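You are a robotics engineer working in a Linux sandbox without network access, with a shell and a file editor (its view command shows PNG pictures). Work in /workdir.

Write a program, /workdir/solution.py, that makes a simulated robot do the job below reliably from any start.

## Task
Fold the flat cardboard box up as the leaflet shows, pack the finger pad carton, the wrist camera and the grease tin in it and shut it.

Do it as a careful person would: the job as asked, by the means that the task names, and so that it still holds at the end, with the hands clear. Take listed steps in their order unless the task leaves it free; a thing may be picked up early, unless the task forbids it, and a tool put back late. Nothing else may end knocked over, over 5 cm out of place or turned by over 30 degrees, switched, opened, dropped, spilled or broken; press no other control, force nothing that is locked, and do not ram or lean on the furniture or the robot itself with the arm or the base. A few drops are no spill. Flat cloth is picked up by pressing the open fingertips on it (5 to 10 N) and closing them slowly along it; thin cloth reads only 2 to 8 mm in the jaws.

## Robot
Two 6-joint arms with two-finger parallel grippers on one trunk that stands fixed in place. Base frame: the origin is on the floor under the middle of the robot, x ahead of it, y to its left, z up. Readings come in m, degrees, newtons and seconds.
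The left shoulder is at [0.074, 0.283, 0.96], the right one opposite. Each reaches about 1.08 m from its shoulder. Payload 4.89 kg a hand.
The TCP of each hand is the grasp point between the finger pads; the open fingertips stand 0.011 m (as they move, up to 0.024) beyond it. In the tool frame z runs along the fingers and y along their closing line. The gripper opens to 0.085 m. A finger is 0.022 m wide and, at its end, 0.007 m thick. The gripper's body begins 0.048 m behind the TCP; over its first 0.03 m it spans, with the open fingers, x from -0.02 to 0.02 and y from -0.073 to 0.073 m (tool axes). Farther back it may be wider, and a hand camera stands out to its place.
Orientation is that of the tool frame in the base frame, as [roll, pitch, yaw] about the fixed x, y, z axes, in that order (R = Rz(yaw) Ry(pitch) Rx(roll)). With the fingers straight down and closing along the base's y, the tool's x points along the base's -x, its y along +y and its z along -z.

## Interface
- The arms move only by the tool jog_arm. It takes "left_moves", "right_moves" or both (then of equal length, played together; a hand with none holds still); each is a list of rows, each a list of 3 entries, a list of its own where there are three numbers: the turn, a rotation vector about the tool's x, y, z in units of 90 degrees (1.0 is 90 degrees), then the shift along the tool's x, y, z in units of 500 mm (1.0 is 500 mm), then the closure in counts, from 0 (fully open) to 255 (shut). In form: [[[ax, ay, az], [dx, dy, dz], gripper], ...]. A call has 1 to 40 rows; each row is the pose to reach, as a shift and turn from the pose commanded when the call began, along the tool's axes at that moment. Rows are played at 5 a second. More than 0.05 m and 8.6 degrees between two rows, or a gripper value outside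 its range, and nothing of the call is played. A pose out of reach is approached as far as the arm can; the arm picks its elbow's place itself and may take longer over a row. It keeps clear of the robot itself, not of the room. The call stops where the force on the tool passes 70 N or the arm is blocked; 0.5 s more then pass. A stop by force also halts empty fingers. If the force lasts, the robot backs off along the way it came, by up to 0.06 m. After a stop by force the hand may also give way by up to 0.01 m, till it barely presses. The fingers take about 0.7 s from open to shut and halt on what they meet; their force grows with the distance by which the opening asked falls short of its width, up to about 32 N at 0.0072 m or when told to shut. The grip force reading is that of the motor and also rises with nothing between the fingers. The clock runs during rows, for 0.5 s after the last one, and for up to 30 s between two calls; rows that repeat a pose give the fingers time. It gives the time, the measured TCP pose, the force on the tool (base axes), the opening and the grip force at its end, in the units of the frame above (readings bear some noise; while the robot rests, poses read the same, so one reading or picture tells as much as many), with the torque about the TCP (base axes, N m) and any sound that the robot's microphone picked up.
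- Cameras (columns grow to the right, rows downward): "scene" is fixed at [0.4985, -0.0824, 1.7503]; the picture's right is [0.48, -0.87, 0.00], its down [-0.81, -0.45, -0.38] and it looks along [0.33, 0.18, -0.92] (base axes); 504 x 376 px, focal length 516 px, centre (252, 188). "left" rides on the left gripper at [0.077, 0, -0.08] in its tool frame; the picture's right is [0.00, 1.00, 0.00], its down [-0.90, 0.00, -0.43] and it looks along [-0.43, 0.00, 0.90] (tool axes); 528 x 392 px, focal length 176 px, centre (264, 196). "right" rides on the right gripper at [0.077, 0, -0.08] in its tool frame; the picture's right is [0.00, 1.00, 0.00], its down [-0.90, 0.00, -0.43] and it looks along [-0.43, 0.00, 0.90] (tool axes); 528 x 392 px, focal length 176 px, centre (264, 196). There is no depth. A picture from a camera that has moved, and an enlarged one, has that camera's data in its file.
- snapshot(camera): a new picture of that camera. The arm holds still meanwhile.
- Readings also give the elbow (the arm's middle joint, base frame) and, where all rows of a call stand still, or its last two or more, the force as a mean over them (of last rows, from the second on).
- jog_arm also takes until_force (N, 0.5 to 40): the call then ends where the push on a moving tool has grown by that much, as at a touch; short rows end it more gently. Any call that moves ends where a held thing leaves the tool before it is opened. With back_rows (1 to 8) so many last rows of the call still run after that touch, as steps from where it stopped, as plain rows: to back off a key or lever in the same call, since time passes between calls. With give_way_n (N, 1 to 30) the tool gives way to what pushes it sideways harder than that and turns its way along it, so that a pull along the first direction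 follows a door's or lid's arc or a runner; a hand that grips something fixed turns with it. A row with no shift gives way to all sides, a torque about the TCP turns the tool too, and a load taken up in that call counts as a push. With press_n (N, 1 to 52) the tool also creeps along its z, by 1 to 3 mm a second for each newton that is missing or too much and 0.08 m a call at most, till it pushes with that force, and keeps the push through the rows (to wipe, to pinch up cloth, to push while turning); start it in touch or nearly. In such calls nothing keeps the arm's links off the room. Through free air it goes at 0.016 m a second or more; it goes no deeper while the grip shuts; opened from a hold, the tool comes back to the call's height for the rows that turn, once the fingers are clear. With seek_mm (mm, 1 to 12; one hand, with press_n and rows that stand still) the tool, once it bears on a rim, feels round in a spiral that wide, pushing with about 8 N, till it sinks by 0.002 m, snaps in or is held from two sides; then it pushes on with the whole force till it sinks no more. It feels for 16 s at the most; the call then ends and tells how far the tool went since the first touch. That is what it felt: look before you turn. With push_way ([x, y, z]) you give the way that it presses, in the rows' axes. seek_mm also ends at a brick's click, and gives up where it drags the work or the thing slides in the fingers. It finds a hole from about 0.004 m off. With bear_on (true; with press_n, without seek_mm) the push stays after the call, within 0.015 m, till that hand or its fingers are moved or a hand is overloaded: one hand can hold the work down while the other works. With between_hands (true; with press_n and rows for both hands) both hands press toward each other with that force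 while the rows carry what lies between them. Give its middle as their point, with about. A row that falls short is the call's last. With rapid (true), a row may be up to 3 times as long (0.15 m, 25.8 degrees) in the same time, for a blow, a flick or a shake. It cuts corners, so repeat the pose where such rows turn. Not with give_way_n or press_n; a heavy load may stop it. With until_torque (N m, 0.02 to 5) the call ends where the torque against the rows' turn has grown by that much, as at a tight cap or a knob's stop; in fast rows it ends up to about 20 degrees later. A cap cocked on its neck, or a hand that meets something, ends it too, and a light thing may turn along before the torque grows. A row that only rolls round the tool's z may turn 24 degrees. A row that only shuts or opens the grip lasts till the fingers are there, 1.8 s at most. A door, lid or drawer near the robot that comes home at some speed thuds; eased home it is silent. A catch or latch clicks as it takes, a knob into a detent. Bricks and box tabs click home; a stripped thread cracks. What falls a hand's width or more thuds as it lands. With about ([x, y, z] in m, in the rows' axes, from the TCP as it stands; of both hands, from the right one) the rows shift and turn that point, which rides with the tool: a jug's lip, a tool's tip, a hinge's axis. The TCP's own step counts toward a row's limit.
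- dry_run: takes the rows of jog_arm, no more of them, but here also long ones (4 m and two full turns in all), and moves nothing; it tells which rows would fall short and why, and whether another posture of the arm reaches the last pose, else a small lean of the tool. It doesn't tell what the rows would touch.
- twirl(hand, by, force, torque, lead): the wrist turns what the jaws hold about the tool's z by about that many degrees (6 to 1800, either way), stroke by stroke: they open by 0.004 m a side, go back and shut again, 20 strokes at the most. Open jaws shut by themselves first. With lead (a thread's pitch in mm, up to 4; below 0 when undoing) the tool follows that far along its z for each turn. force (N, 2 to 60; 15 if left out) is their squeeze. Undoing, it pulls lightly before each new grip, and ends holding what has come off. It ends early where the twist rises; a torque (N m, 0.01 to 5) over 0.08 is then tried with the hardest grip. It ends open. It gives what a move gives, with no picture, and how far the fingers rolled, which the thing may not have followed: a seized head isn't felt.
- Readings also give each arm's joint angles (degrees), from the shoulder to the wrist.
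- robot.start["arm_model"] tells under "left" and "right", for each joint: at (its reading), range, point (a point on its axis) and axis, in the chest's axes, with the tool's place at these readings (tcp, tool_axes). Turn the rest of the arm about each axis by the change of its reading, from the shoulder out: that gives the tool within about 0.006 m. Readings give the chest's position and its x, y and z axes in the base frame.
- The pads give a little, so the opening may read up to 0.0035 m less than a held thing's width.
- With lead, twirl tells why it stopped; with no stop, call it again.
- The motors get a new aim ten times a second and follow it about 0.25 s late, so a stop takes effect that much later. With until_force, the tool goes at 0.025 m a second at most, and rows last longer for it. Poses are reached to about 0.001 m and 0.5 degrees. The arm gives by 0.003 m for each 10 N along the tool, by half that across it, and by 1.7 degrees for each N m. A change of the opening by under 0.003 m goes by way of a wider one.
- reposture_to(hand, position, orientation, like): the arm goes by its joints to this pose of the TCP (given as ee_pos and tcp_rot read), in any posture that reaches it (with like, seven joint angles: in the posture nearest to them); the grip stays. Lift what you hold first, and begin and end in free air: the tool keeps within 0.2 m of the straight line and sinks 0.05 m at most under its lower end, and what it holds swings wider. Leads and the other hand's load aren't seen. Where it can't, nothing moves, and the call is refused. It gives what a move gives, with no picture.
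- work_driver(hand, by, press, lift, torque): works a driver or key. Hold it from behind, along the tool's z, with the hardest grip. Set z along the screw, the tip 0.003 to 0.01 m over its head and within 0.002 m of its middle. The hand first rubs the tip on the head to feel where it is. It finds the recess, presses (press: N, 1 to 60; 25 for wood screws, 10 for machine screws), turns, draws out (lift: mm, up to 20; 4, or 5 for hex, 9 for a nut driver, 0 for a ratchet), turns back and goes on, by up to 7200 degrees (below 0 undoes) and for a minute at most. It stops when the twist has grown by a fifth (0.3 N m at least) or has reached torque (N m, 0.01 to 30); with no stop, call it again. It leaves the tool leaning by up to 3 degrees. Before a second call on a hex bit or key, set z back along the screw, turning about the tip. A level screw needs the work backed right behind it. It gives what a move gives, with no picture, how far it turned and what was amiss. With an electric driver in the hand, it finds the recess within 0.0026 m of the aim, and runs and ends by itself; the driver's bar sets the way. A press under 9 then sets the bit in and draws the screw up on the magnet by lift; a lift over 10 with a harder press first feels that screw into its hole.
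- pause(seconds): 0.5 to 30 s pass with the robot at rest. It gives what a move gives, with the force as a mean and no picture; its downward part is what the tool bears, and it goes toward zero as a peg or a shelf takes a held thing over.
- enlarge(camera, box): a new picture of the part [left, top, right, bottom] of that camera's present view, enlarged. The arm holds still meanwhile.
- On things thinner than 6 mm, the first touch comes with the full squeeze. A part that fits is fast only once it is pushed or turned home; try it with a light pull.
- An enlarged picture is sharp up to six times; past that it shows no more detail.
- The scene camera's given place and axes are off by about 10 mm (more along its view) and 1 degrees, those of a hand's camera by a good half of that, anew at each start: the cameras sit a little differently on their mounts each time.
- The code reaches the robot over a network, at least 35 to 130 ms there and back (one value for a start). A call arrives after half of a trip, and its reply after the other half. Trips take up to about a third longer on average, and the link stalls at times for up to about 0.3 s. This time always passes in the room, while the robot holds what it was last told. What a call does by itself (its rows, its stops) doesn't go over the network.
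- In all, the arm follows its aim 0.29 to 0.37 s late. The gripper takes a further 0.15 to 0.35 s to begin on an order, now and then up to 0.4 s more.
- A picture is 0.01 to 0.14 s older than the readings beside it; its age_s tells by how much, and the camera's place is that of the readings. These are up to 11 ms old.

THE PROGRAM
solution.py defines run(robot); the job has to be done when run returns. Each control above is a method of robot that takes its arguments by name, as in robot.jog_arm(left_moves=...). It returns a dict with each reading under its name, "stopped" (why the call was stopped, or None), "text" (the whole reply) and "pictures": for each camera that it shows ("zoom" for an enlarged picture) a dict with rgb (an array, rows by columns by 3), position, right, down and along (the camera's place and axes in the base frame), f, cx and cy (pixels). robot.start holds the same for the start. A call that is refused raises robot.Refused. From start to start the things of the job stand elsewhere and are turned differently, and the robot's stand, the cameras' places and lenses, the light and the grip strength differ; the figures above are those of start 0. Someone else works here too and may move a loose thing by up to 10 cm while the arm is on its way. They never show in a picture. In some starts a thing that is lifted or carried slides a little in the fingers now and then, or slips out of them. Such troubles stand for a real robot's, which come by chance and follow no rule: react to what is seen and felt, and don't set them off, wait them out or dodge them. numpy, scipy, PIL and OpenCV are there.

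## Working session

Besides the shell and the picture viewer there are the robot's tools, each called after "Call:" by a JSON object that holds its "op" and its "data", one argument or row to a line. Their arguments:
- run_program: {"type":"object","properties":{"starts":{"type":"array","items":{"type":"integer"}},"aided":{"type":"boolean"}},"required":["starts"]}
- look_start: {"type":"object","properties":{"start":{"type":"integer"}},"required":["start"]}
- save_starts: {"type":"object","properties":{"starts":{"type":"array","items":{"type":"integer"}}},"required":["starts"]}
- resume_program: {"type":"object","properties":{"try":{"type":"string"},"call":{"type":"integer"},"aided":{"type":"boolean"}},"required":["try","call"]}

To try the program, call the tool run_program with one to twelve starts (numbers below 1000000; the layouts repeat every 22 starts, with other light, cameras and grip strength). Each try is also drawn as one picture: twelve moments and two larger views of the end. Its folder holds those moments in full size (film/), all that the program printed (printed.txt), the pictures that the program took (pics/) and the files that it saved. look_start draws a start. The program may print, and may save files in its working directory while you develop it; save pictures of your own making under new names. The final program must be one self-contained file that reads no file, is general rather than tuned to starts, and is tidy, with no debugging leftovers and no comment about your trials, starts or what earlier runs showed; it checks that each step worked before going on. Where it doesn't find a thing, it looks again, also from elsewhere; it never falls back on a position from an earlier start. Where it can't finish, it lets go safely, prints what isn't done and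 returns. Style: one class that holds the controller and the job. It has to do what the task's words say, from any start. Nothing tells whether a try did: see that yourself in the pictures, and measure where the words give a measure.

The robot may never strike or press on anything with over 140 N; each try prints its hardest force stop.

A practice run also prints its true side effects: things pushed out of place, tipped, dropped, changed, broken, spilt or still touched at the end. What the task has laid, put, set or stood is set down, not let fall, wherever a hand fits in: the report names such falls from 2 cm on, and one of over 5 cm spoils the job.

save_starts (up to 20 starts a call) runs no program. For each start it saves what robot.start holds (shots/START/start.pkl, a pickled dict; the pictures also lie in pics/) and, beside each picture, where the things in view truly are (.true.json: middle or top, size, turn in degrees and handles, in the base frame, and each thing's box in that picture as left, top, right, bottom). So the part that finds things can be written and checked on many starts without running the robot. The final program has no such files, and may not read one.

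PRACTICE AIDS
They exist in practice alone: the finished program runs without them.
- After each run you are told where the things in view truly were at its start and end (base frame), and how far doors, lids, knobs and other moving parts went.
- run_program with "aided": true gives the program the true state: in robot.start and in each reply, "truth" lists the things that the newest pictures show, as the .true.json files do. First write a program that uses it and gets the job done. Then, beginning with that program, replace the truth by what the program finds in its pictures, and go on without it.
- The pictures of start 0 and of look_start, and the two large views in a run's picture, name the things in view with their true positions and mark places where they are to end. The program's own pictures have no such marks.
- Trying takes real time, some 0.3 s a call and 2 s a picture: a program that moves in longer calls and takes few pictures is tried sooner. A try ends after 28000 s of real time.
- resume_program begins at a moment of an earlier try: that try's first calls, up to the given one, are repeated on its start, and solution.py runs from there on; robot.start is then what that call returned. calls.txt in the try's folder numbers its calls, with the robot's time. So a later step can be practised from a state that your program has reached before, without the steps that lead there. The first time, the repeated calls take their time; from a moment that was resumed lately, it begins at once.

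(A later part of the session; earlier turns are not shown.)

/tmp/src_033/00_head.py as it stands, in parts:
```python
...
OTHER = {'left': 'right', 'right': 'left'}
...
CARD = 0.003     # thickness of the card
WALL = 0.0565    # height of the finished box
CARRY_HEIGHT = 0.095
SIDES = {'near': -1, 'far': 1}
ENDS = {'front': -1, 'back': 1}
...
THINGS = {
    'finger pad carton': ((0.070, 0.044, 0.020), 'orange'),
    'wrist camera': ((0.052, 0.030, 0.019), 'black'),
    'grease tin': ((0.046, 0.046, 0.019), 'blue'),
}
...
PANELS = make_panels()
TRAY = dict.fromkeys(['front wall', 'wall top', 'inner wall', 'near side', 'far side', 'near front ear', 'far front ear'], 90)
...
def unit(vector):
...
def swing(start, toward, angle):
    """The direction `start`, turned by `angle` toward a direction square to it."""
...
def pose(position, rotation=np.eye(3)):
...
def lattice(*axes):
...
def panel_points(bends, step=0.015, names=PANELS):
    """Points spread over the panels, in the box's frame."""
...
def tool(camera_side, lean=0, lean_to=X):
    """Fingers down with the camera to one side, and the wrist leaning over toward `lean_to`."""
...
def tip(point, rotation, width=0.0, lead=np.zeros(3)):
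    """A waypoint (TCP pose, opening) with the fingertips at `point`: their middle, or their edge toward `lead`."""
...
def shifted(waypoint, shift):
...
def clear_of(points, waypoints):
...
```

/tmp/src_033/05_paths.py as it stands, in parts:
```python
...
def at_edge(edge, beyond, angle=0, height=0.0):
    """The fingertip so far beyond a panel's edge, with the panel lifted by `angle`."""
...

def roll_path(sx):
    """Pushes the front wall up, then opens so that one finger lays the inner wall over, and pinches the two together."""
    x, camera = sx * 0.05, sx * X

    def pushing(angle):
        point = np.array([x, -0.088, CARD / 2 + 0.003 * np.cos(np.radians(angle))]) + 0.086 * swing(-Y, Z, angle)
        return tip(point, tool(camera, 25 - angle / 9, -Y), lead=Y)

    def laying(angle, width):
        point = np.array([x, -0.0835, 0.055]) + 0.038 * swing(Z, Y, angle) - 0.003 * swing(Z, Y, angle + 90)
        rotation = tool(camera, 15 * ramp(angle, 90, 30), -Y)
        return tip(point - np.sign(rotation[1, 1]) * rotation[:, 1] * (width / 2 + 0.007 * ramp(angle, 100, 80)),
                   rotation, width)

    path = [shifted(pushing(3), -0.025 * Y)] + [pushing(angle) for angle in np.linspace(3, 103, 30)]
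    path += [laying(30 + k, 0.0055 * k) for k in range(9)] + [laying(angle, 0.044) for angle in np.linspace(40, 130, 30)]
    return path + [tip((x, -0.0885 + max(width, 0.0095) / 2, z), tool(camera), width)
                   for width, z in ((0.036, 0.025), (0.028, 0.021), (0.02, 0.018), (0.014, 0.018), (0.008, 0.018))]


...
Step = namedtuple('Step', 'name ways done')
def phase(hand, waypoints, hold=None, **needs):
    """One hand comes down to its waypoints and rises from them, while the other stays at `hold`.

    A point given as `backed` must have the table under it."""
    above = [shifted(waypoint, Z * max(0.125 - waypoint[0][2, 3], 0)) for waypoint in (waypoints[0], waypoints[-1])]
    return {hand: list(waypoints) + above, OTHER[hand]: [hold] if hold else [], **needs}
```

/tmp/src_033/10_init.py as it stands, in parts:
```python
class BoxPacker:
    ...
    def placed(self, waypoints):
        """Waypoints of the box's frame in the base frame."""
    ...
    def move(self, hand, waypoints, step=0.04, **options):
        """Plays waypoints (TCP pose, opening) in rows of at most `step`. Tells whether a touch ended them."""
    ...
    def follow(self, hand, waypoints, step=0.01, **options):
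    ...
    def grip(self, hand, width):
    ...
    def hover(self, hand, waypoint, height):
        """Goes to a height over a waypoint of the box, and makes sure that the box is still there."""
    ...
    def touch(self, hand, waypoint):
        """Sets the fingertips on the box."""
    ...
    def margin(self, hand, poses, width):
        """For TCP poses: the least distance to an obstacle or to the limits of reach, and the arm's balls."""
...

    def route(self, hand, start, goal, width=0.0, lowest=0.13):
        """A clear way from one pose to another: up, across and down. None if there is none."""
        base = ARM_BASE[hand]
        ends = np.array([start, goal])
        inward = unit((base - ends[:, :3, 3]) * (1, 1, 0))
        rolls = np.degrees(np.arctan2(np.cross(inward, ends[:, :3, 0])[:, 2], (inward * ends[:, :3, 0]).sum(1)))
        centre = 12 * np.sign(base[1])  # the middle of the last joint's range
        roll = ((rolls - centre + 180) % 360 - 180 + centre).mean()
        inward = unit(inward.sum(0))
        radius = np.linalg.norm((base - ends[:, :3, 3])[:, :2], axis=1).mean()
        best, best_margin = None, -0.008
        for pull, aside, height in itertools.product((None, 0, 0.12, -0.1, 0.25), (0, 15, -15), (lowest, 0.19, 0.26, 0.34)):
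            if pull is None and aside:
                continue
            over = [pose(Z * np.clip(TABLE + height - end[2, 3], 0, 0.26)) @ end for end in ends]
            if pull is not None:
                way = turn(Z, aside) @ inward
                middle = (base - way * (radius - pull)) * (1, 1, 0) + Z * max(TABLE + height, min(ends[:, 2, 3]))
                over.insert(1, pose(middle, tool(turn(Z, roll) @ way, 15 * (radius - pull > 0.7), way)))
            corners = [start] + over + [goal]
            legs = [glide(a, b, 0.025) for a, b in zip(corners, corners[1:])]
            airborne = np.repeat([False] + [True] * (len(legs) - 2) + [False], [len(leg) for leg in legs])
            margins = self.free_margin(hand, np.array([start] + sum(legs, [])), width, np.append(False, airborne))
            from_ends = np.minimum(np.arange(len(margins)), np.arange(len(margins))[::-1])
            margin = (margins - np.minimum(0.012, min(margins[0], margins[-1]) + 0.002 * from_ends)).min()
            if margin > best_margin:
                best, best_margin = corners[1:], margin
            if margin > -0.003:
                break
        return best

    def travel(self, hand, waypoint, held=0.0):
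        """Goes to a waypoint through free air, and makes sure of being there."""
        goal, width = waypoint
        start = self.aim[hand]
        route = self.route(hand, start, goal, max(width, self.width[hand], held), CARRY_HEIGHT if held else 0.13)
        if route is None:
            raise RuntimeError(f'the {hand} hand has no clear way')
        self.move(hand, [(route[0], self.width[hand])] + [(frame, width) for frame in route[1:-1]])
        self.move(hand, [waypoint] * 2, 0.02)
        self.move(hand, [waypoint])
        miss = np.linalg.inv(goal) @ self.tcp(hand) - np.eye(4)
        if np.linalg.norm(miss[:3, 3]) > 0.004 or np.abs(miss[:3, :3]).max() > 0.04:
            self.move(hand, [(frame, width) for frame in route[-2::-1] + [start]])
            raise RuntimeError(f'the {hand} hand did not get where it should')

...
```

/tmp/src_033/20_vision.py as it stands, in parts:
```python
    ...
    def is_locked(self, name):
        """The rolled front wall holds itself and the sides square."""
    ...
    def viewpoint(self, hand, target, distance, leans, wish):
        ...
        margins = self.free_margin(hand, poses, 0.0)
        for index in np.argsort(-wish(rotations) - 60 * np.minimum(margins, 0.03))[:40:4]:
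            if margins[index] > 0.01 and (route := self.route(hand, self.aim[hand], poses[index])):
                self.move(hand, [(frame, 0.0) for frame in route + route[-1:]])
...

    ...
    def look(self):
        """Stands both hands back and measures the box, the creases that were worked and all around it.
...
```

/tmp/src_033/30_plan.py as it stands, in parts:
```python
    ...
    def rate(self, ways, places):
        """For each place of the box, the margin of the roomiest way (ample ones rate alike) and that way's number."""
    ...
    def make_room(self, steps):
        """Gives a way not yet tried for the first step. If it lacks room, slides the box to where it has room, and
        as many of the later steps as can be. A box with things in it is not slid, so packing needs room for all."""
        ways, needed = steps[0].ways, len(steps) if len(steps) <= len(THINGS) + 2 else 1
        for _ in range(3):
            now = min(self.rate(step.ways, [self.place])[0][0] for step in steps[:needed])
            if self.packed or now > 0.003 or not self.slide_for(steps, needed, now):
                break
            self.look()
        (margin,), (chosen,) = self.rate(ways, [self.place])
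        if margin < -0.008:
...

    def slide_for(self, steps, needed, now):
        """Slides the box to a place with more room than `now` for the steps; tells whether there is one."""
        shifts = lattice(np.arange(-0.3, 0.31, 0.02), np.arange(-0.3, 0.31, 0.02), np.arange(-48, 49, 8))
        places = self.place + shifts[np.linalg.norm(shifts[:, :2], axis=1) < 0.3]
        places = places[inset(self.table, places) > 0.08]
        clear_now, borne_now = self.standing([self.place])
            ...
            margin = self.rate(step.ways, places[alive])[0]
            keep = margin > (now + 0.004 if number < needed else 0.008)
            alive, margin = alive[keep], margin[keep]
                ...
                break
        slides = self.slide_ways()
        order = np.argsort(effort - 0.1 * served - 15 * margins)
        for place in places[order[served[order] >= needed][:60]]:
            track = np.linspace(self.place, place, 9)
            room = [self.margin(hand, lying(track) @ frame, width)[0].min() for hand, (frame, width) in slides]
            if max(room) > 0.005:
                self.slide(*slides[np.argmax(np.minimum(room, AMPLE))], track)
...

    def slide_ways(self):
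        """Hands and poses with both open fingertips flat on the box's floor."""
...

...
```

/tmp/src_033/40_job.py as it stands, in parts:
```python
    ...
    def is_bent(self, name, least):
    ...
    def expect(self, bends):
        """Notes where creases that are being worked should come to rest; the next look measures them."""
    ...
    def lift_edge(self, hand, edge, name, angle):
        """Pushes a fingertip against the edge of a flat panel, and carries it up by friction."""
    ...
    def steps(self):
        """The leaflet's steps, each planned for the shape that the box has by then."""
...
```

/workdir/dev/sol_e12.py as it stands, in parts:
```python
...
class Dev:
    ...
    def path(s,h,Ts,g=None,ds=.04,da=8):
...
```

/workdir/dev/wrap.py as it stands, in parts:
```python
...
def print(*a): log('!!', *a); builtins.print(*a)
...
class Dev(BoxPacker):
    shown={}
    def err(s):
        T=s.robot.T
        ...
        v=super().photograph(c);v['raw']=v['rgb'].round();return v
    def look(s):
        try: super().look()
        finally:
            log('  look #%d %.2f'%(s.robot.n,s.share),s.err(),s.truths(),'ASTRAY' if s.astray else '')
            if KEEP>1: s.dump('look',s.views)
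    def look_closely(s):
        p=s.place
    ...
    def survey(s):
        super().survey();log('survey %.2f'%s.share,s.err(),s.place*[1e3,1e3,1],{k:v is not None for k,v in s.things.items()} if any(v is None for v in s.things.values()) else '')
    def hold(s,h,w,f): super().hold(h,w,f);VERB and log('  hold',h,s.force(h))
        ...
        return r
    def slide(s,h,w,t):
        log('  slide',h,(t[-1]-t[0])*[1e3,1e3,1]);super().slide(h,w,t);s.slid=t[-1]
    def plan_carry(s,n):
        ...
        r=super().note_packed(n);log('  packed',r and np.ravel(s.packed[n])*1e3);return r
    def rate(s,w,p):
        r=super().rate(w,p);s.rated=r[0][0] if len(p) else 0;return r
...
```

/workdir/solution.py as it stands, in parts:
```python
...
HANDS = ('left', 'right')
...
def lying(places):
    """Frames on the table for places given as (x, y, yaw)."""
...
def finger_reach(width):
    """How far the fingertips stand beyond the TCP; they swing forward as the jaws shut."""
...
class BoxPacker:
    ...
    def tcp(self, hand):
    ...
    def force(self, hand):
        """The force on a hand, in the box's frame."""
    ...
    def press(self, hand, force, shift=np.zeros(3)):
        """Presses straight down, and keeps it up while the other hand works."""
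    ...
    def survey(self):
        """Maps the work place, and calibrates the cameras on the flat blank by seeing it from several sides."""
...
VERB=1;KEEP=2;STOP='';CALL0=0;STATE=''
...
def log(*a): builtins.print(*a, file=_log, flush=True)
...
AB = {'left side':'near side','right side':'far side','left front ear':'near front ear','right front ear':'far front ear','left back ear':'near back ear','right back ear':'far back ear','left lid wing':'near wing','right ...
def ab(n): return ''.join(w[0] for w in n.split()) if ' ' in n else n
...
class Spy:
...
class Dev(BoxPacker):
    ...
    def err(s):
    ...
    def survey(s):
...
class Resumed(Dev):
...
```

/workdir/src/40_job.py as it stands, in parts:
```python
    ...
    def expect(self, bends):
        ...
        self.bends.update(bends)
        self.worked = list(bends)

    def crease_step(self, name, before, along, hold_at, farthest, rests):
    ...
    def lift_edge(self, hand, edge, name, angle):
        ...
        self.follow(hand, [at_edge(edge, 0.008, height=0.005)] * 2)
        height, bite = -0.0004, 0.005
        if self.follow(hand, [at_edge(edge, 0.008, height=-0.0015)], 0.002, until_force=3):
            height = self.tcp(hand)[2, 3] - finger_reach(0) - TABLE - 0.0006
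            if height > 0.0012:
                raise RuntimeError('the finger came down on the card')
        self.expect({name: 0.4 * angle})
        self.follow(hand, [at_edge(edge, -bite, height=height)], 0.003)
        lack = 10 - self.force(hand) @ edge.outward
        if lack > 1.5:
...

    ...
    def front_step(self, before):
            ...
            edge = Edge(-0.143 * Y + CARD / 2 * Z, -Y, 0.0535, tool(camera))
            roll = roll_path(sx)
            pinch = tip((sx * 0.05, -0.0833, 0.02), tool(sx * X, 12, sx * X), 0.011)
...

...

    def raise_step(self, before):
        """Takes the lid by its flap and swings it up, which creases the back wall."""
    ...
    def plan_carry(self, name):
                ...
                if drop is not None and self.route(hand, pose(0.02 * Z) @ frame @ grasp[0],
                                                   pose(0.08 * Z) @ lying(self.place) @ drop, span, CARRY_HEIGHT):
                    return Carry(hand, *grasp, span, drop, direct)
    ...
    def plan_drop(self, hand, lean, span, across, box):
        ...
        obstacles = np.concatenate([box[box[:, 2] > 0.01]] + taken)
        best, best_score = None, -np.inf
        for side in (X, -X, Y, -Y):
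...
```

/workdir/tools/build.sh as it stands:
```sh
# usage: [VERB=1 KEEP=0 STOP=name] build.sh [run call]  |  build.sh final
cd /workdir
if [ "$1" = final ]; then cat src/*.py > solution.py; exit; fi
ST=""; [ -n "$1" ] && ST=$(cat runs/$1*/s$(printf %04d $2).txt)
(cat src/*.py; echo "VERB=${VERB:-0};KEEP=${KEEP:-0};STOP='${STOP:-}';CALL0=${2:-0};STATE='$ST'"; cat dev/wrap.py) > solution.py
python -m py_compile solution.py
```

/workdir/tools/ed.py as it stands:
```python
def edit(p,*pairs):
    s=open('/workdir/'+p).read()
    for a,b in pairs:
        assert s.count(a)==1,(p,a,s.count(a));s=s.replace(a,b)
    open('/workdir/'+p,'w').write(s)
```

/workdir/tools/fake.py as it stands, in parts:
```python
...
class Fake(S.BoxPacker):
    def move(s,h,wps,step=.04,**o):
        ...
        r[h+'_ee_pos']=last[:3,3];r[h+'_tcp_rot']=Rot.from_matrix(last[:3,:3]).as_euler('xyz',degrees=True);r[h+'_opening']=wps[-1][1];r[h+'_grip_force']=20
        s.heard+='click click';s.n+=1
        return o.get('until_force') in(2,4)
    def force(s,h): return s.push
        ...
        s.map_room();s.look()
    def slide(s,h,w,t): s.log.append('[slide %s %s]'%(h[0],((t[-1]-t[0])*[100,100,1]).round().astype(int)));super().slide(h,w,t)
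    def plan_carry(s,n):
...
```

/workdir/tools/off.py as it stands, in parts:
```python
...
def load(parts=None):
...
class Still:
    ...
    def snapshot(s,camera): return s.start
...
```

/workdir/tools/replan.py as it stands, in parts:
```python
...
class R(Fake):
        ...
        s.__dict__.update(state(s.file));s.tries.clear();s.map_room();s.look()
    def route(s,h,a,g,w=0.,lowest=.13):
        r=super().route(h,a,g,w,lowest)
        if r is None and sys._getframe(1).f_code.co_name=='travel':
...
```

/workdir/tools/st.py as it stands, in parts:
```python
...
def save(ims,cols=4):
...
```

```bash
cd /workdir && sed -n '371,396p' runs/033_start20/calls.txt | awk '{printf "%s:%s ",$1,$2}'; echo; sed -n '250,271p' runs/033_start15/calls.txt | awk '{printf "%s:%s ",$1,$2}'; echo; awk '/^rolling/{f=1} /^folding the near wing/{f=0} f' runs/033_start1[58]/log.txt | grep "f#\|close" | sed 's/  */ /g' | cut -c1-80; ls runs/033_start20/pics | tail -12 | tr '\n' ' '; cat tools/mont.py
```

```text
371:844.0 372:845.5 373:846.9 374:848.8 375:850.8 376:852.7 377:854.4 378:856.2 379:857.7 380:860.2 381:862.1 382:863.0 383:865.6 384:867.7 385:869.7 386:871.8 387:873.9 388:875.4 389:877.2 390:878.9 391:879.9 392:883.8 393:887.1 394:887.2 395:887.3 396:887.5 
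250:586.7 251:588.0 252:590.6 253:591.9 254:593.6 255:595.3 256:596.7 257:600.4 258:602.2 259:603.1 260:605.8 261:607.9 262:609.9 263:611.4 264:613.1 265:614.5 266:615.6 267:620.3 268:623.5 269:623.5 270:623.6 271:623.7 
 close 0.98 moved [0.3 0.1 0. ]
 close 0.76 moved [-0.3 1.2 -0.1]
 f#239 r [ 0.6 -208.8 -0. ] [ -1.2 -15.2 2.8] 
 f#240 r [ 0.7 -184.5 43.5] [-1. -9.4 8.7] 
 close 0.92 moved [0.1 0.2 0.1]
 f#248 r [-50.2 -70.8 38.5] [-1.3 8.3 14.5] 
 f#249 r [-49.9 -70.2 35.7] [-5.2 -0.4 25.7] 
 f#250 r [-49.1 -73.7 27.3] [-1.6 1.3 14.8] 
 f#251 r [-49. -76.3 21.6] [3.4 5.3 9.6] 
 f#252 r [-49.4 -81.4 17.9] [4. 0.4 2.7] 
 f#253 r [-49.7 -83.1 17.2] [3.6 0.7 0.6] 
 close 0.97 moved [ 0.3 -0.1 -0. ]
 close 0.98 moved [0.3 0.6 0.1]
 close 0.78 moved [-0.4 0.4 -0.3]
 f#271 r [ 0.5 -209.5 -0. ] [ -0.6 -11.8 1.2] 
 f#272 r [ 0.7 -184.5 44.2] [ 1.2 -9.4 8.1] 
 close 0.79 moved [-1.1 -0. 0. ]
 f#280 r [-50.2 -71.9 37.3] [-3.8 6.8 11.5] 
 f#281 r [-50.1 -71.8 32.7] [-2.4 -1.2 16.5] 
 f#283 r [-50.5 -75.7 20.5] [-3.6 -1.2 0.1] 
 f#284 r [-50.4 -78.8 19.8] [-3. -0.2 4.5] 
 f#285 r [-50.1 -82.2 19.4] [-2.9 -0.5 3. ] 
 f#286 r [-50. -85.3 18.4] [-2.1 -2.5 2.4] 
394_right.json 394_right.png 402_left.json 402_left.png 403_right.json 403_right.png 429_scene.json 429_scene.png 430_left.json 430_left.png 431_right.json 431_right.png import sys
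from PIL import Image
out=sys.argv[1]; cols=int(sys.argv[2]); sc=float(sys.argv[3])
ims=[Image.open(f).convert('RGB') for f in sys.argv[4:]]
w=int(max(i.size[0] for i in ims)*sc);h=int(max(i.size[1] for i in ims)*sc)
rows=(len(ims)+cols-1)//cols
W=Image.new('RGB',(w*cols,h*rows))
for k,i in enumerate(ims): W.paste(i.resize((int(i.size[0]*sc),int(i.size[1]*sc)),Image.LANCZOS),((k%cols)*w,(k//cols)*h))
W.save(out)
```

```bash
cd /workdir && python - <<'E'
from PIL import Image
import glob
fs=['runs/033_start20/pics/%s.png'%n for n in ('402_left','403_right','430_left','431_right')]
W=Image.new('RGB',(1056,784))
for k,f in enumerate(fs):
    im=Image.open(f).convert('RGB')
    if k>1: im=im.crop((176,60,352,190)).resize((528,392),Image.LANCZOS)
    W.paste(im,((k%2)*528,(k//2)*392))
W.save('/tmp/a.png')
E
ls runs/033_start20/film; python - <<'E'
import pickle
d=pickle.load(open('/workdir/runs/033_start20/v0396_look.pkl','rb'));print(d['bends'],d['place'])
d=pickle.load(open('/workdir/runs/033_start20/v0355_look.pkl','rb'));print(d['bends'],d['place'])
E
```

```text
00_0s.png
01_47s.png
02_126s.png
03_176s.png
04_251s.png
05_328s.png
06_409s.png
07_518s.png
08_647s.png
09_726s.png
10_801s.png
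11_888s.png
{'near side': np.float64(80.05974645892793), 'near front ear': np.float64(85.36826180667134), 'near back ear': np.float64(74.56851651873609), 'far side': np.float64(81.79685777597896), 'far front ear': np.float64(87.50297055873607), 'far back ear': np.float64(80.33506897679277), 'inner wall': np.float64(67.50157365079122), 'front wall': np.float64(52.08740828412748), 'wall top': np.float64(40.46989284163413)} [ 0.64895116  0.14979164 54.41278205]
{'near side': np.float64(79.51452126979534), 'near front ear': np.float64(85.35835198808918), 'near back ear': np.float64(74.59460297502986), 'far side': np.float64(81.29689716788819), 'far front ear': np.float64(87.48824368251009), 'far back ear': np.float64(79.9118050192739), 'inner wall': np.float64(32.70892808291314)} [ 0.64752708  0.14770599 55.30193937]
```

View /tmp/a.png

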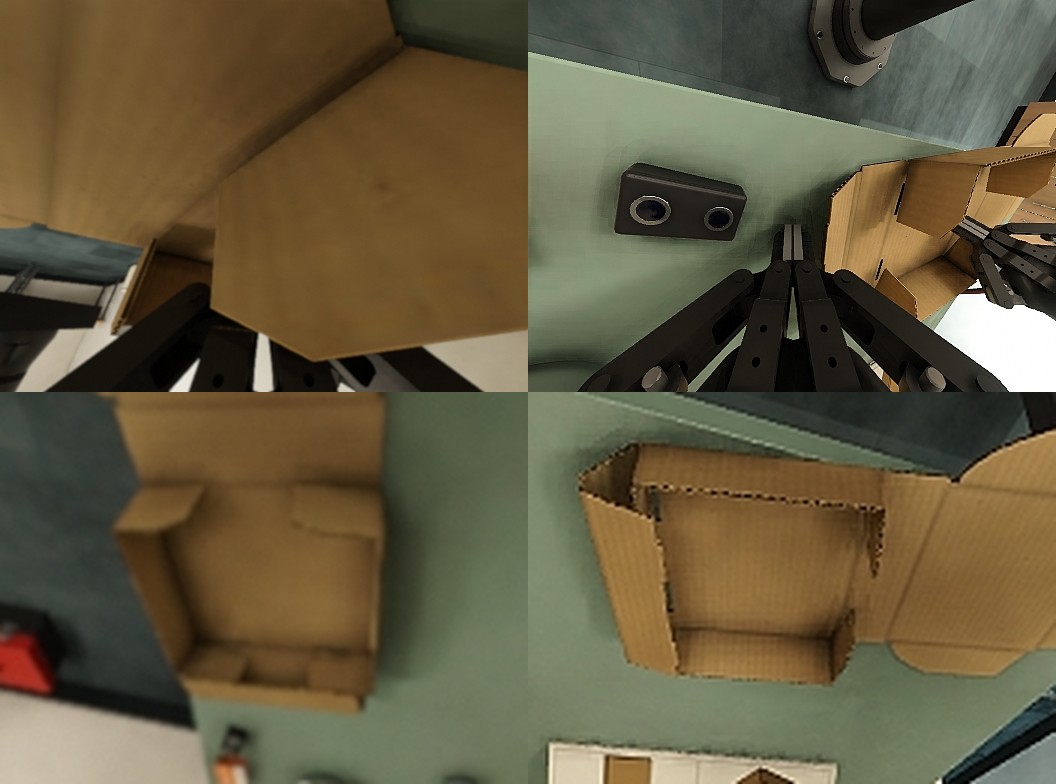

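```bash
cd /workdir && cat > tools/exp.sh <<'E'
# usage: exp.sh run statecall file   (experiment(s) in file; state of that step's start)
cd /workdir; VERB=${VERB:-2} sh tools/build.sh $1 $2; cat $3 >> solution.py
cat >> solution.py <<'F'
def peek(s,tag=''):
    for h in HANDS: s.robot.snapshot(camera=h)
    T=s.robot.T;B=np.linalg.inv(lying(s.place))
    o=' '.join('%s=%.1f'%(ab(AB.get(k,k)),t['now']) for k,t in T.items() if 'now' in t and (not SHOW or any(w in k for w in SHOW)))
    log(tag,o,'err',s.err(),'z %.1f'%(T['box']['centre'][2]*1e3-740) if 'box' in T else '')
    for h in HANDS:
        M=B@s.tcp(h);log('    ',h[0],(M[:3,3]+M[:3,2]*finger_reach(s.reading[h+'_opening']))*1e3,s.force(h),'open %.1f grip %.0f'%(s.reading[h+'_opening']*1e3,s.reading[h+'_grip_force']))
def run(robot):
    b=Resumed(Spy(robot));b.survey();b.width={h:b.reading[h+'_opening'] for h in HANDS}
    try: experiment(b)
    except Exception: log(traceback.format_exc())
F
python -m py_compile solution.py
E
cat > dev/x.py <<'E'
SHOW=['wall','front ear','side']
def experiment(s):
    s.width={'left':0.0,'right':0.0095}
    peek(s,'touch')
    for f in (20,46):
        s.press('left',f);peek(s,'press %d'%f)
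E
sh tools/exp.sh 033_start20 355 dev/x.py
```

```text
(no output)
```

Call:
{"op": "resume_program", "data": {
  "try": "033_start20",
  "call": 383,
  "aided": true
}}

```text
start 20: the program ran to its end; ended at 866 s after 8 calls; force stops 0; side effects: spares mailer right front ear is still touched; picture: runs/034_start20/film.png
truly, at the start (base frame, m): flat cardboard box middle [0.761, 0.161, 0.741], turned 71.0 degrees; finger pad carton middle [0.878, -0.151, 0.75], turned 139.0 degrees; flat cardboard box inside top [0.76, 0.162, 0.743], turned 71.0 degrees; wrist camera middle [0.813, -0.077, 0.749], turned -59.0 degrees; grease tin middle [1.034, 0.138, 0.749], turned 41.0 degrees; flat cardboard box right lid wing middle [0.583, 0.334, 0.741], turned to 0.0 degrees (shut 90.0, open 0.0); flat cardboard box lid flap middle [0.453, 0.264, 0.741], turned to 0.0 degrees (shut 90.0, open 0.0); flat cardboard box lid middle [0.552, 0.231, 0.741], turned to -0.0 degrees (shut 90.0, open 0.0); flat cardboard box right back ear middle [0.692, 0.309, 0.741], turned to 0.0 degrees (shut 90.0, open 0.0); flat cardboard box back wall middle [0.654, 0.197, 0.741], turned to -0.0 degrees (shut 90.0, open 0.0); flat cardboard box left lid wing middle [0.514, 0.13, 0.741], turned to 0.0 degrees (shut 90.0, open 0.0); flat cardboard box left side middle [0.724, 0.049, 0.741], turned to 0.0 degrees (shut 90.0, open 0.0); flat cardboard box left back ear middle [0.617, 0.085, 0.741], turned to 0.0 degrees (shut 90.0, open 0.0); flat cardboard box left front ear middle [0.831, 0.013, 0.741], turned to -0.0 degrees (shut 90.0, open 0.0); flat cardboard box right side middle [0.799, 0.273, 0.741], turned to -0.0 degrees (shut 90.0, open 0.0); tennis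 ball middle [0.97, -0.044, 0.777], turned -25.0 degrees
truly, at the end (base frame, m): flat cardboard box middle [0.671, 0.156, 0.742], turned 61.0 degrees; finger pad carton middle [0.878, -0.151, 0.75], turned 139.0 degrees; flat cardboard box inside top [0.669, 0.157, 0.744], turned 61.0 degrees; wrist camera middle [0.813, -0.077, 0.749], turned -59.0 degrees; grease tin middle [1.034, 0.138, 0.749], turned 41.0 degrees; flat cardboard box left front ear middle [0.717, 0.05, 0.774], turned to 74.7 degrees (shut 90.0, open 0.0); flat cardboard box right front ear middle [0.772, 0.17, 0.767], turned to 92.1 degrees (shut 90.0, open 0.0); flat cardboard box left side middle [0.624, 0.07, 0.768], turned to 76.4 degrees (shut 90.0, open 0.0); flat cardboard box front wall middle [0.77, 0.101, 0.742], turned to 0.6 degrees (shut 90.0, open 0.0); flat cardboard box wall top middle [0.796, 0.087, 0.742], turned to 0.0 degrees (shut 90.0, open 0.0); flat cardboard box right side middle [0.714, 0.235, 0.769], turned to 92.0 degrees (shut 90.0, open 0.0); flat cardboard box inner wall middle [0.822, 0.073, 0.742], turned to -0.0 degrees (shut 90.0, open 0.0); flat cardboard box left back ear middle [0.562, 0.136, 0.775], turned to 84.2 degrees (shut 90.0, open 0.0); flat cardboard box right back ear middle [0.624, 0.251, 0.768], turned to 83.1 degrees (shut 90.0, open 0.0); flat cardboard box back wall middle [0.571, 0.21, 0.743], turned to -0.7 degrees (shut 90.0, open 0.0); flat cardboard box left lid wing middle [0.422, 0.169, 0.742], turned to -0.0 degrees (shut 90.0, open 0.0)
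truly, parts that move: flat cardboard box right lid wing turns from 90 (shut) to 0 (open) degrees: 0 at the start, 0 to 0.1 on the way, 0.1 at the end; flat cardboard box lid flap turns from 90 (shut) to 0 (open) degrees: 0 at the start, 0 to 0 on the way, 0 at the end; flat cardboard box lid turns from 90 (shut) to 0 (open) degrees: -0 at the start, -0.4 to -0 on the way, -0.2 at the end; flat cardboard box right back ear turns from 90 (shut) to 0 (open) degrees: 0 at the start, -38.9 to 139.3 on the way, 83.1 at the end; flat cardboard box back wall turns from 90 (shut) to 0 (open) degrees: -0 at the start, -0.7 to 0.4 on the way, -0.7 at the end; flat cardboard box left lid wing turns from 90 (shut) to 0 (open) degrees: 0 at the start, 0 to 0 on the way, -0 at the end; flat cardboard box left side turns from 90 (shut) to 0 (open) degrees: 0 at the start, 0 to 152.8 on the way, 76.4 at the end; flat cardboard box left back ear turns from 90 (shut) to 0 (open) degrees: 0 at the start, -46.3 to 145.1 on the way, 84.2 at the end
```

```bash
cd /workdir; d=$(ls -d runs/* | tail -1); echo $d; sed 's/  */ /g' $d/log.txt; ls $d/pics | tr '\n' ' '
```

```text
runs/034_start20
touch nfe=74.7 ffe=87.6 ns=76.4 fw=0.0 fs=91.9 wt=0.0 iw=-0.0 bw=-0.0 err [-19.4 15.1 -5.8] z 2.0
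 l [ 69.4 -98.8 53.8] [-1.2 -0.1 1.4] open 0.2 grip 19
 r [-45.3 -79.6 22. ] [0.5 0.2 0. ] open 9.9 grip 0
press 20 nfe=74.7 ffe=92.2 ns=76.4 fw=0.5 wt=0.0 fs=92.0 iw=-0.0 bw=-0.0 err [-19.6 14.5 -6.1] z 1.0
 l [ 69.7 -100.1 48. ] [-1.4 1. 17.1] open 0.2 grip 19
 r [-45.6 -79.5 22.3] [-0.8 -0.3 -0.6] open 9.9 grip 0
press 46 nfe=74.7 ffe=92.1 ns=76.4 fw=0.6 wt=0.0 fs=92.0 iw=-0.0 bw=-0.7 err [-19.9 14.8 -6. ] z 2.0
 l [ 69.8 -100.6 47.8] [-4.4 4.9 46.1] open 0.2 grip 19
 r [-45.9 -79.1 22.8] [-0.6 0.3 0.2] open 9.9 grip 0
427_left.json 427_left.png 428_right.json 428_right.png 430_left.json 430_left.png 431_right.json 431_right.png 433_left.json 433_left.png 434_right.json 434_right.png 
```

```bash
cd /workdir; cat > /tmp/e.py <<'E'
import sys;sys.path.insert(0,'tools')
from ed import edit
edit('src/00_head.py',
("CARRY_HEIGHT = 0.095\n","FREE_HEIGHTS = (0.13, 0.19, 0.075, 0.26, 0.34)  # where the TCP may cross the table, the best first\nCARRY_HEIGHTS = (0.095, 0.13, 0.19, 0.26)       # the same with a thing in the hand\n"))
edit('src/10_init.py',
("def route(self, hand, start, goal, width=0.0, lowest=0.13):\n        \"\"\"A clear way from one pose to another: up, across and down. None if there is none.\"\"\"",
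 "def route(self, hand, start, goal, width=0.0, heights=FREE_HEIGHTS, least=-0.004):\n        \"\"\"A way from one pose to another (up, across and down) with a margin of at `least` so much, or None.\"\"\""),
("best, best_margin = None, -0.008","best, best_score = None, -np.inf"),
("(0, 15, -15), (lowest, 0.19, 0.26, 0.34)):","(0, 15, -15), heights):"),
("""            margin = (margins - np.minimum(0.012, min(margins[0], margins[-1]) + 0.002 * from_ends)).min()
            if margin > best_margin:
                best, best_margin = corners[1:], margin
            if margin > -0.003:
""","""            at_ends = min(margins[0], margins[-1])
            score = (margins - np.minimum(0.012, at_ends + 0.002 * from_ends)).min()
            if score > best_score and margins.min() > min(least, at_ends - 0.006):
                best, best_score = corners[1:], score
            if score > -0.003:
"""),
("max(width, self.width[hand], held), CARRY_HEIGHT if held else 0.13)","max(width, self.width[hand], held), CARRY_HEIGHTS if held else FREE_HEIGHTS)"))
edit('src/20_vision.py',
("self.route(hand, self.aim[hand], poses[index]))","self.route(hand, self.aim[hand], poses[index], least=0.004))"))
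edit('src/30_plan.py',
("""        \"\"\"Gives a way not yet tried for the first step. If it lacks room, slides the box to where it has room, and
        as many of the later steps as can be. A box with things in it is not slid, so packing needs room for all.\"\"\"
        ways, needed = steps[0].ways, len(steps) if len(steps) <= len(THINGS) + 2 else 1
        for _ in range(3):
            now = min(self.rate(step.ways, [self.place])[0][0] for step in steps[:needed])
            if self.packed or now > 0.003 or not self.slide_for(steps, needed, now):
                break
            self.look()
""","""        \"\"\"Gives a way not yet tried for the first step. If the step lacks room, or has failed twice where the box
        lies, the box is slid to where it has room, and as many of the later steps as can be. A box with things in it
        is not slid, so packing needs room for all.\"\"\"
        ways, needed = steps[0].ways, len(steps) if len(steps) <= len(THINGS) + 2 else 1
        elsewhere = self.tries[steps[0].name] in (3, 5)
        for _ in range(3):
            now = min(self.rate(step.ways, [self.place])[0][0] for step in steps[:needed])
            if self.packed or now > 0.004 and not elsewhere:
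                break
            if not self.slide_for(steps, needed, min(now + 0.004, 0.009), 0.05 * elsewhere):
                break
            elsewhere = False
            self.look()
"""),
("""    def slide_for(self, steps, needed, now):
        \"\"\"Slides the box to a place with more room than `now` for the steps; tells whether there is one.\"\"\"
        shifts = lattice(np.arange(-0.3, 0.31, 0.02), np.arange(-0.3, 0.31, 0.02), np.arange(-48, 49, 8))
        places = self.place + shifts[np.linalg.norm(shifts[:, :2], axis=1) < 0.3]
""","""    def slide_for(self, steps, needed, least_margin, least_shift):
        \"\"\"Slides the box to a place with room for the first `needed` steps; tells whether there is one.

        The flat blank can only be pressed and drawn along, which does not turn it.\"\"\"
        sides = [name for name in ('near side', 'far side') if self.is_bent(name, 60)]
        shifts = lattice(np.arange(-0.3, 0.31, 0.02), np.arange(-0.3, 0.31, 0.02), np.arange(-48, 49, 8) if sides else [0])
        lengths = np.linalg.norm(shifts[:, :2], axis=1)
        places = self.place + shifts[(lengths >= least_shift) & (lengths < 0.3)]
"""),
("keep = margin > (now + 0.004 if number < needed else 0.008)","keep = margin > (least_margin if number < needed else 0.008)"),
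("        slides = self.slide_ways()\n","        slides = self.slide_ways(sides)\n"),
("""            room = [self.margin(hand, lying(track) @ frame, width)[0].min() for hand, (frame, width) in slides]
""","""            room = [self.margin(hand, pose(rise * Z) @ lying(track) @ frame, width)[0].min()
                    for hand, _, (frame, width) in slides for rise in (0, 0.08)]
            room = np.reshape(room, (-1, 2)).min(1)
"""))
s=open('src/30_plan.py').read();i=s.index('    def slide_ways')
open('src/30_plan.py','w').write(s[:i]+'''    def slide_ways(self, sides):
        """Ways to take hold of the box (hand, side, waypoint): by one of the standing `sides`, else on its floor."""
        spots = [(name, PANELS[name][2] * 0.0925 + 0.03 * Z, (-Y, Y)) for name in sides] or [(None, CARD * Z, (-X, Y, X, -Y))]
        points = panel_points(self.bends)
        return [(hand, side, waypoint) for lean in (0, -15, 15, -28) for side, spot, cameras in spots for hand in HANDS
                for waypoint in clear_of(points, [tip(spot, tool(camera, lean, camera), 0.056) for camera in cameras])]

    def slide(self, hand, side, waypoint, track):
        """Takes the box along a track of places, gripping a side or else pressing the open fingertips on it."""
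        if side:
            self.hover(hand, waypoint, 0.05)
            if self.follow(hand, [waypoint], until_force=4):
                raise RuntimeError('the fingers came down on the box')
            self.grip(hand, 0.0)
            self.expect({side: max(self.bends[side], 82)})
        else:
            self.touch(hand, waypoint)
            self.press(hand, 10)
        held = np.linalg.inv(lying(self.place)) @ self.aim[hand]
        pressing = {} if side else {'press_n': 10, 'push_way': (-held[2, :3]).tolist()}
        self.move(hand, [(frame @ held, self.width[hand]) for frame in lying(track[1:])], 0.012, **pressing)
        self.grip(hand, waypoint[1])
        self.place, self.astray = track[-1], [hand, OTHER[hand]]

''')
edit('src/05_paths.py',
("Z * max(0.125 - waypoint","Z * max(FREE_HEIGHTS[0] - waypoint"),
("""    \"\"\"Pushes the front wall up, then opens so that one finger lays the inner wall over, and pinches the two together.\"\"\"
""","""    \"\"\"Pushes the front wall up, then opens so that one finger lays the inner wall over, and pinches the two together.

    Gives three paths: the beginning for walls that stretch out, that for walls that curl already, and the pinching.\"\"\"
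"""),
("def roll_path(sx):","def roll_paths(sx):"),
("""    path = [shifted(pushing(3), -0.025 * Y)] + [pushing(angle) for angle in np.linspace(3, 103, 30)]
    path += [laying(30 + k, 0.0055 * k) for k in range(9)] + [laying(angle, 0.044) for angle in np.linspace(40, 130, 30)]
    return path + [tip((x, -0.0885 + max(width, 0.0095) / 2, z), tool(camera), width)
                   for width, z in ((0.036, 0.025), (0.028, 0.021), (0.02, 0.018), (0.014, 0.018), (0.008, 0.018))]
""","""    def straddling(angle, lean, width):
        rotation = tool(camera, lean, -Y)
        point = np.array([x, -0.0885, CARD / 2]) + 0.042 * swing(-Y, Z, angle)
        return tip(point + np.sign(rotation[1, 1]) * rotation[:, 1] * width / 2, rotation, width)

    stretched = [shifted(pushing(3), -0.025 * Y)] + [pushing(angle) for angle in np.linspace(3, 103, 30)]
    stretched += [laying(30 + k, 0.0055 * k) for k in range(9)] + [laying(angle, 0.044) for angle in np.linspace(40, 100, 20)]
    curled = [straddling(angle, 35, 0.08) for angle in np.linspace(35, 90, 14)]
    curled += [straddling(90, 35, width) for width in np.linspace(0.074, 0.05, 5)] + [straddling(90, 20, 0.046)]
    laid = [laying(angle, 0.044) for angle in np.linspace(103, 130, 10)]
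    pinching = [tip((x, -0.0885 + max(width, 0.0095) / 2, z), tool(camera), width)
                for width, z in ((0.036, 0.025), (0.028, 0.021), (0.02, 0.018), (0.014, 0.018), (0.008, 0.018))]
    return stretched + laid, curled + laid, pinching
"""))
s=open('src/40_job.py').read();i=s.index("            roll = roll_path(sx)");j=s.index("    def raise_step")
open('src/40_job.py','w').write(s[:i]+'''            stretched, _, pinching = paths = roll_paths(sx)
            keys = [at_edge(edge, 0.013), shifted(stretched[0], 0.05 * Z), stretched[0], stretched[30], stretched[-7], pinching[-1]]
            pinch = tip((sx * 0.05, -0.0833, 0.02), tool(sx * X, 12, sx * X), 0.011)
            lean_to = unit(15 * Y - 12 * sx * X)
            for lean, press_camera in itertools.product((19, 28), (Y, -sx * X)):
                press = tip((-sx * 0.045, -0.081, WALL), tool(press_camera, lean, lean_to))
                ways += [(partial(self.roll_front, hand, hold, edge, paths, pinch, press),
                          [phase(hand, keys, hold), phase(OTHER[hand], [press], pinch)])
                         for hold in holds for hand in HANDS]
        return Step('rolling the front wall', ways, partial(self.is_locked, 'front wall'))

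    def roll_front(self, hand, hold, edge, paths, pinch, press):
        stretched, curled, pinching = paths
        roll = curled if self.is_bent('front wall', 35) and self.is_bent('inner wall', 50) else stretched
        self.hold(OTHER[hand], hold, 35)
        if not (self.is_bent('front wall', 15) or self.is_bent('inner wall', 20)):
            self.lift_edge(hand, edge, 'inner wall', 75)
        self.hover(hand, roll[0], 0)
        self.expect({'front wall': 52, 'inner wall': 67, 'wall top': 30})
        self.follow(hand, roll, 0.015)
        for waypoint in pinching:
            self.follow(hand, [waypoint] * 3)
        self.follow(hand, [(pinching[-1][0], 0.03), (pinch[0], 0.03)])
        self.seat_tabs(hand, press)

    def seat_tabs(self, hand, press):
        """One hand pinches the rolled wall, ever more tightly, while the other presses on its top till the tabs click."""
        other, self.heard = OTHER[hand], ''
        self.grip(hand, 0.009)
        self.move(other, [(pose(0.075 * Z) @ self.aim[other], 0.0)], 0.02)
        self.travel(other, *self.placed([shifted(press, 0.018 * Z)]))
        for width, forces in ((0.009, (20, 32)), (0.0055, (30, 46)), (0.0, (35, 52))):
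            if self.heard.count('click') < 2:
                self.grip(hand, width)
                if self.follow(other, [shifted(press, -0.006 * Z)], 0.002, until_force=5):
                    for force in forces:
                        self.press(other, force)
                self.follow(other, [shifted(press, 0.016 * Z)])
        self.grip(hand, 0.03)
        if 'click' not in self.heard:
            raise RuntimeError('the tabs did not click into their slots')
        self.expect(TRAY)

'''+s[j:])
edit('src/40_job.py',
("        self.worked = list(bends)\n","        self.worked = [name for name in bends if not self.is_locked(name)]\n"),
("""        height, bite = -0.0004, 0.005
""","""        height, bite = 0.0006, 0.005  # if the finger does not feel the table, it may still have to pass over its edge
"""),
("""                raise RuntimeError('the finger came down on the card')
""","""                raise RuntimeError('the finger came down on the card')
        else:
            self.follow(hand, [at_edge(edge, 0.01, height=0.003), at_edge(edge, 0.008, height=height)])
"""),
("span, CARRY_HEIGHT):","span, CARRY_HEIGHTS):"))
edit('dev/wrap.py',("""    def slide(s,h,w,t):
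        log('  slide',h,(t[-1]-t[0])*[1e3,1e3,1]);super().slide(h,w,t);s.slid=t[-1]""","""    def slide(s,h,n,w,t):
        log('  slide',h,n and n[0],(t[-1]-t[0])*[1e3,1e3,1]);super().slide(h,n,w,t)"""),
("""    def look(s):
        try: super().look()
        finally:
            log('  look #%d %.2f'%(s.robot.n,s.share),s.err(),""","""    def look(s):
        p=s.place
        try: super().look()
        finally:
            d=(s.place-p)*[1e3,1e3,1]
            log('  look #%d %.2f'%(s.robot.n,s.share),'MOVED %s'%d if abs(d/[4,4,2]).max()>1 else '',s.err(),"""))
edit('tools/fake.py',("def slide(s,h,w,t): s.log.append('[slide %s %s]'%(h[0],((t[-1]-t[0])*[100,100,1]).round().astype(int)));super().slide(h,w,t)","def slide(s,h,n,w,t): s.log.append('[slide %s%s %s]'%(h[0],n and n[0],((t[-1]-t[0])*[100,100,1]).round().astype(int)));super().slide(h,n,w,t)"),
("        return o.get('until_force') in(2,4)","        return sys._getframe(2).f_code.co_name in('touch','seat_tabs') or o.get('until_force')==2"),
("s.heard+='click click';","s.heard+='click click'*('press_n' in o);"))
edit('tools/replan.py',("def route(s,h,a,g,w=0.,lowest=.13):\n        r=super().route(h,a,g,w,lowest)","def route(s,h,a,g,w=0.,*x,**k):\n        r=super().route(h,a,g,w,*x,**k)"))
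E
python /tmp/e.py; export OMP_NUM_THREADS=1; (python tools/replan.py 033_start3:282 033_start20:299 033_start7:238 > /tmp/o1 2>&1 &) ; python tools/replan.py 033_start21:222 033_start20:26 033_start21:26 033_start3:26 > /tmp/o2 2>&1; sh tools/fs.sh | cut -c1-300
```

```text
033_start3 282 [slide ln [-2 0 0]] .. pfpc (r 23 70 [-43 36]) pwc (r 0 30 [48 44]) pgt (r 48 46 [-80 -247]) pgt (r 0 46 [48 -28]) sl
033_start20 299 rfw:r10 fnw ffw:l15 [slide ln [2 0 -8]] ff rl pfpc (r 0 44 [-40 36]) pwc (r 0 30 [40 52]) pgt (l 31 46 [189 -92]) pgt (l 0 46 [48 -28]) sl
033_start7 238 [slide ln [0 6 -32]] .. pfpc (r 0 44 [-40 36]) pwc (l 8 30 [50 44]) pgt (l 15 46 [44 -28]) sl
033_start21 222 [slide ln [2 6 -24]] .. pfpc (l 0 44 [-40 36]) pwc (l 15 30 [53 44]) pgt (l 8 46 [46 -28]) sl
033_start20 26 fns ffs [slide ln [-12 0 -32]] fnfe fffe fnbe ffbe sns sfs .. pfpc (r 0 44 [-40 36]) pwc (r 0 30 [48 44]) pgt (l 31 46 [213 -95]) pgt (l 0 46 [48 -28]) sl
033_start21 26 fns .. [slide ln [4 4 -24]] .. pfpc (l 0 44 [-40 36]) pwc (l 15 30 [53 44]) pgt (l 8 46 [46 -28]) sl
033_start3 26 fns [slide ln [-10 0 -16]] .. .. pfpc (r 23 70 [43 28]) pwc (r 0 30 [-48 44]) pgt (r 48 46 [-63 -267]) pgt (r 0 46 [-48 -28]) sl
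```

```bash
cd /workdir && cat > /tmp/e.py <<'E'
import sys;sys.path.insert(0,'tools')
from ed import edit
edit('src/05_paths.py',("    curled = [straddling(angle, 35, 0.08) for angle in np.linspace(35, 90, 14)]\n",
"    curled = [shifted(straddling(35, 35, 0.08), 0.004 * Z - 0.012 * Y)]\n    curled += [straddling(angle, 35, 0.08) for angle in np.linspace(35, 90, 14)]\n"))
edit('dev/wrap.py',("    def rate(s,w,p):","""    def seat_tabs(s,h,p):
        if s.sab and s.tries['rolling the front wall']==1: raise RuntimeError('SABOTAGE')
        super().seat_tabs(h,p)
    def rate(s,w,p):"""),
("    shown={}\n","    shown={};sab=False\n"),
("        super().survey();log(","        super().survey();s.sab=any(np.linalg.norm(s.place[:2]-p)<.008 for p in SAB);log("))
edit('tools/build.sh',("STATE='$ST'","SAB=[${SAB:-}];STATE='$ST'"))
E
python /tmp/e.py; SAB="(.762,.161),(.623,.107)" VERB=1 KEEP=2 sh tools/build.sh
```

```text
(no output)
```

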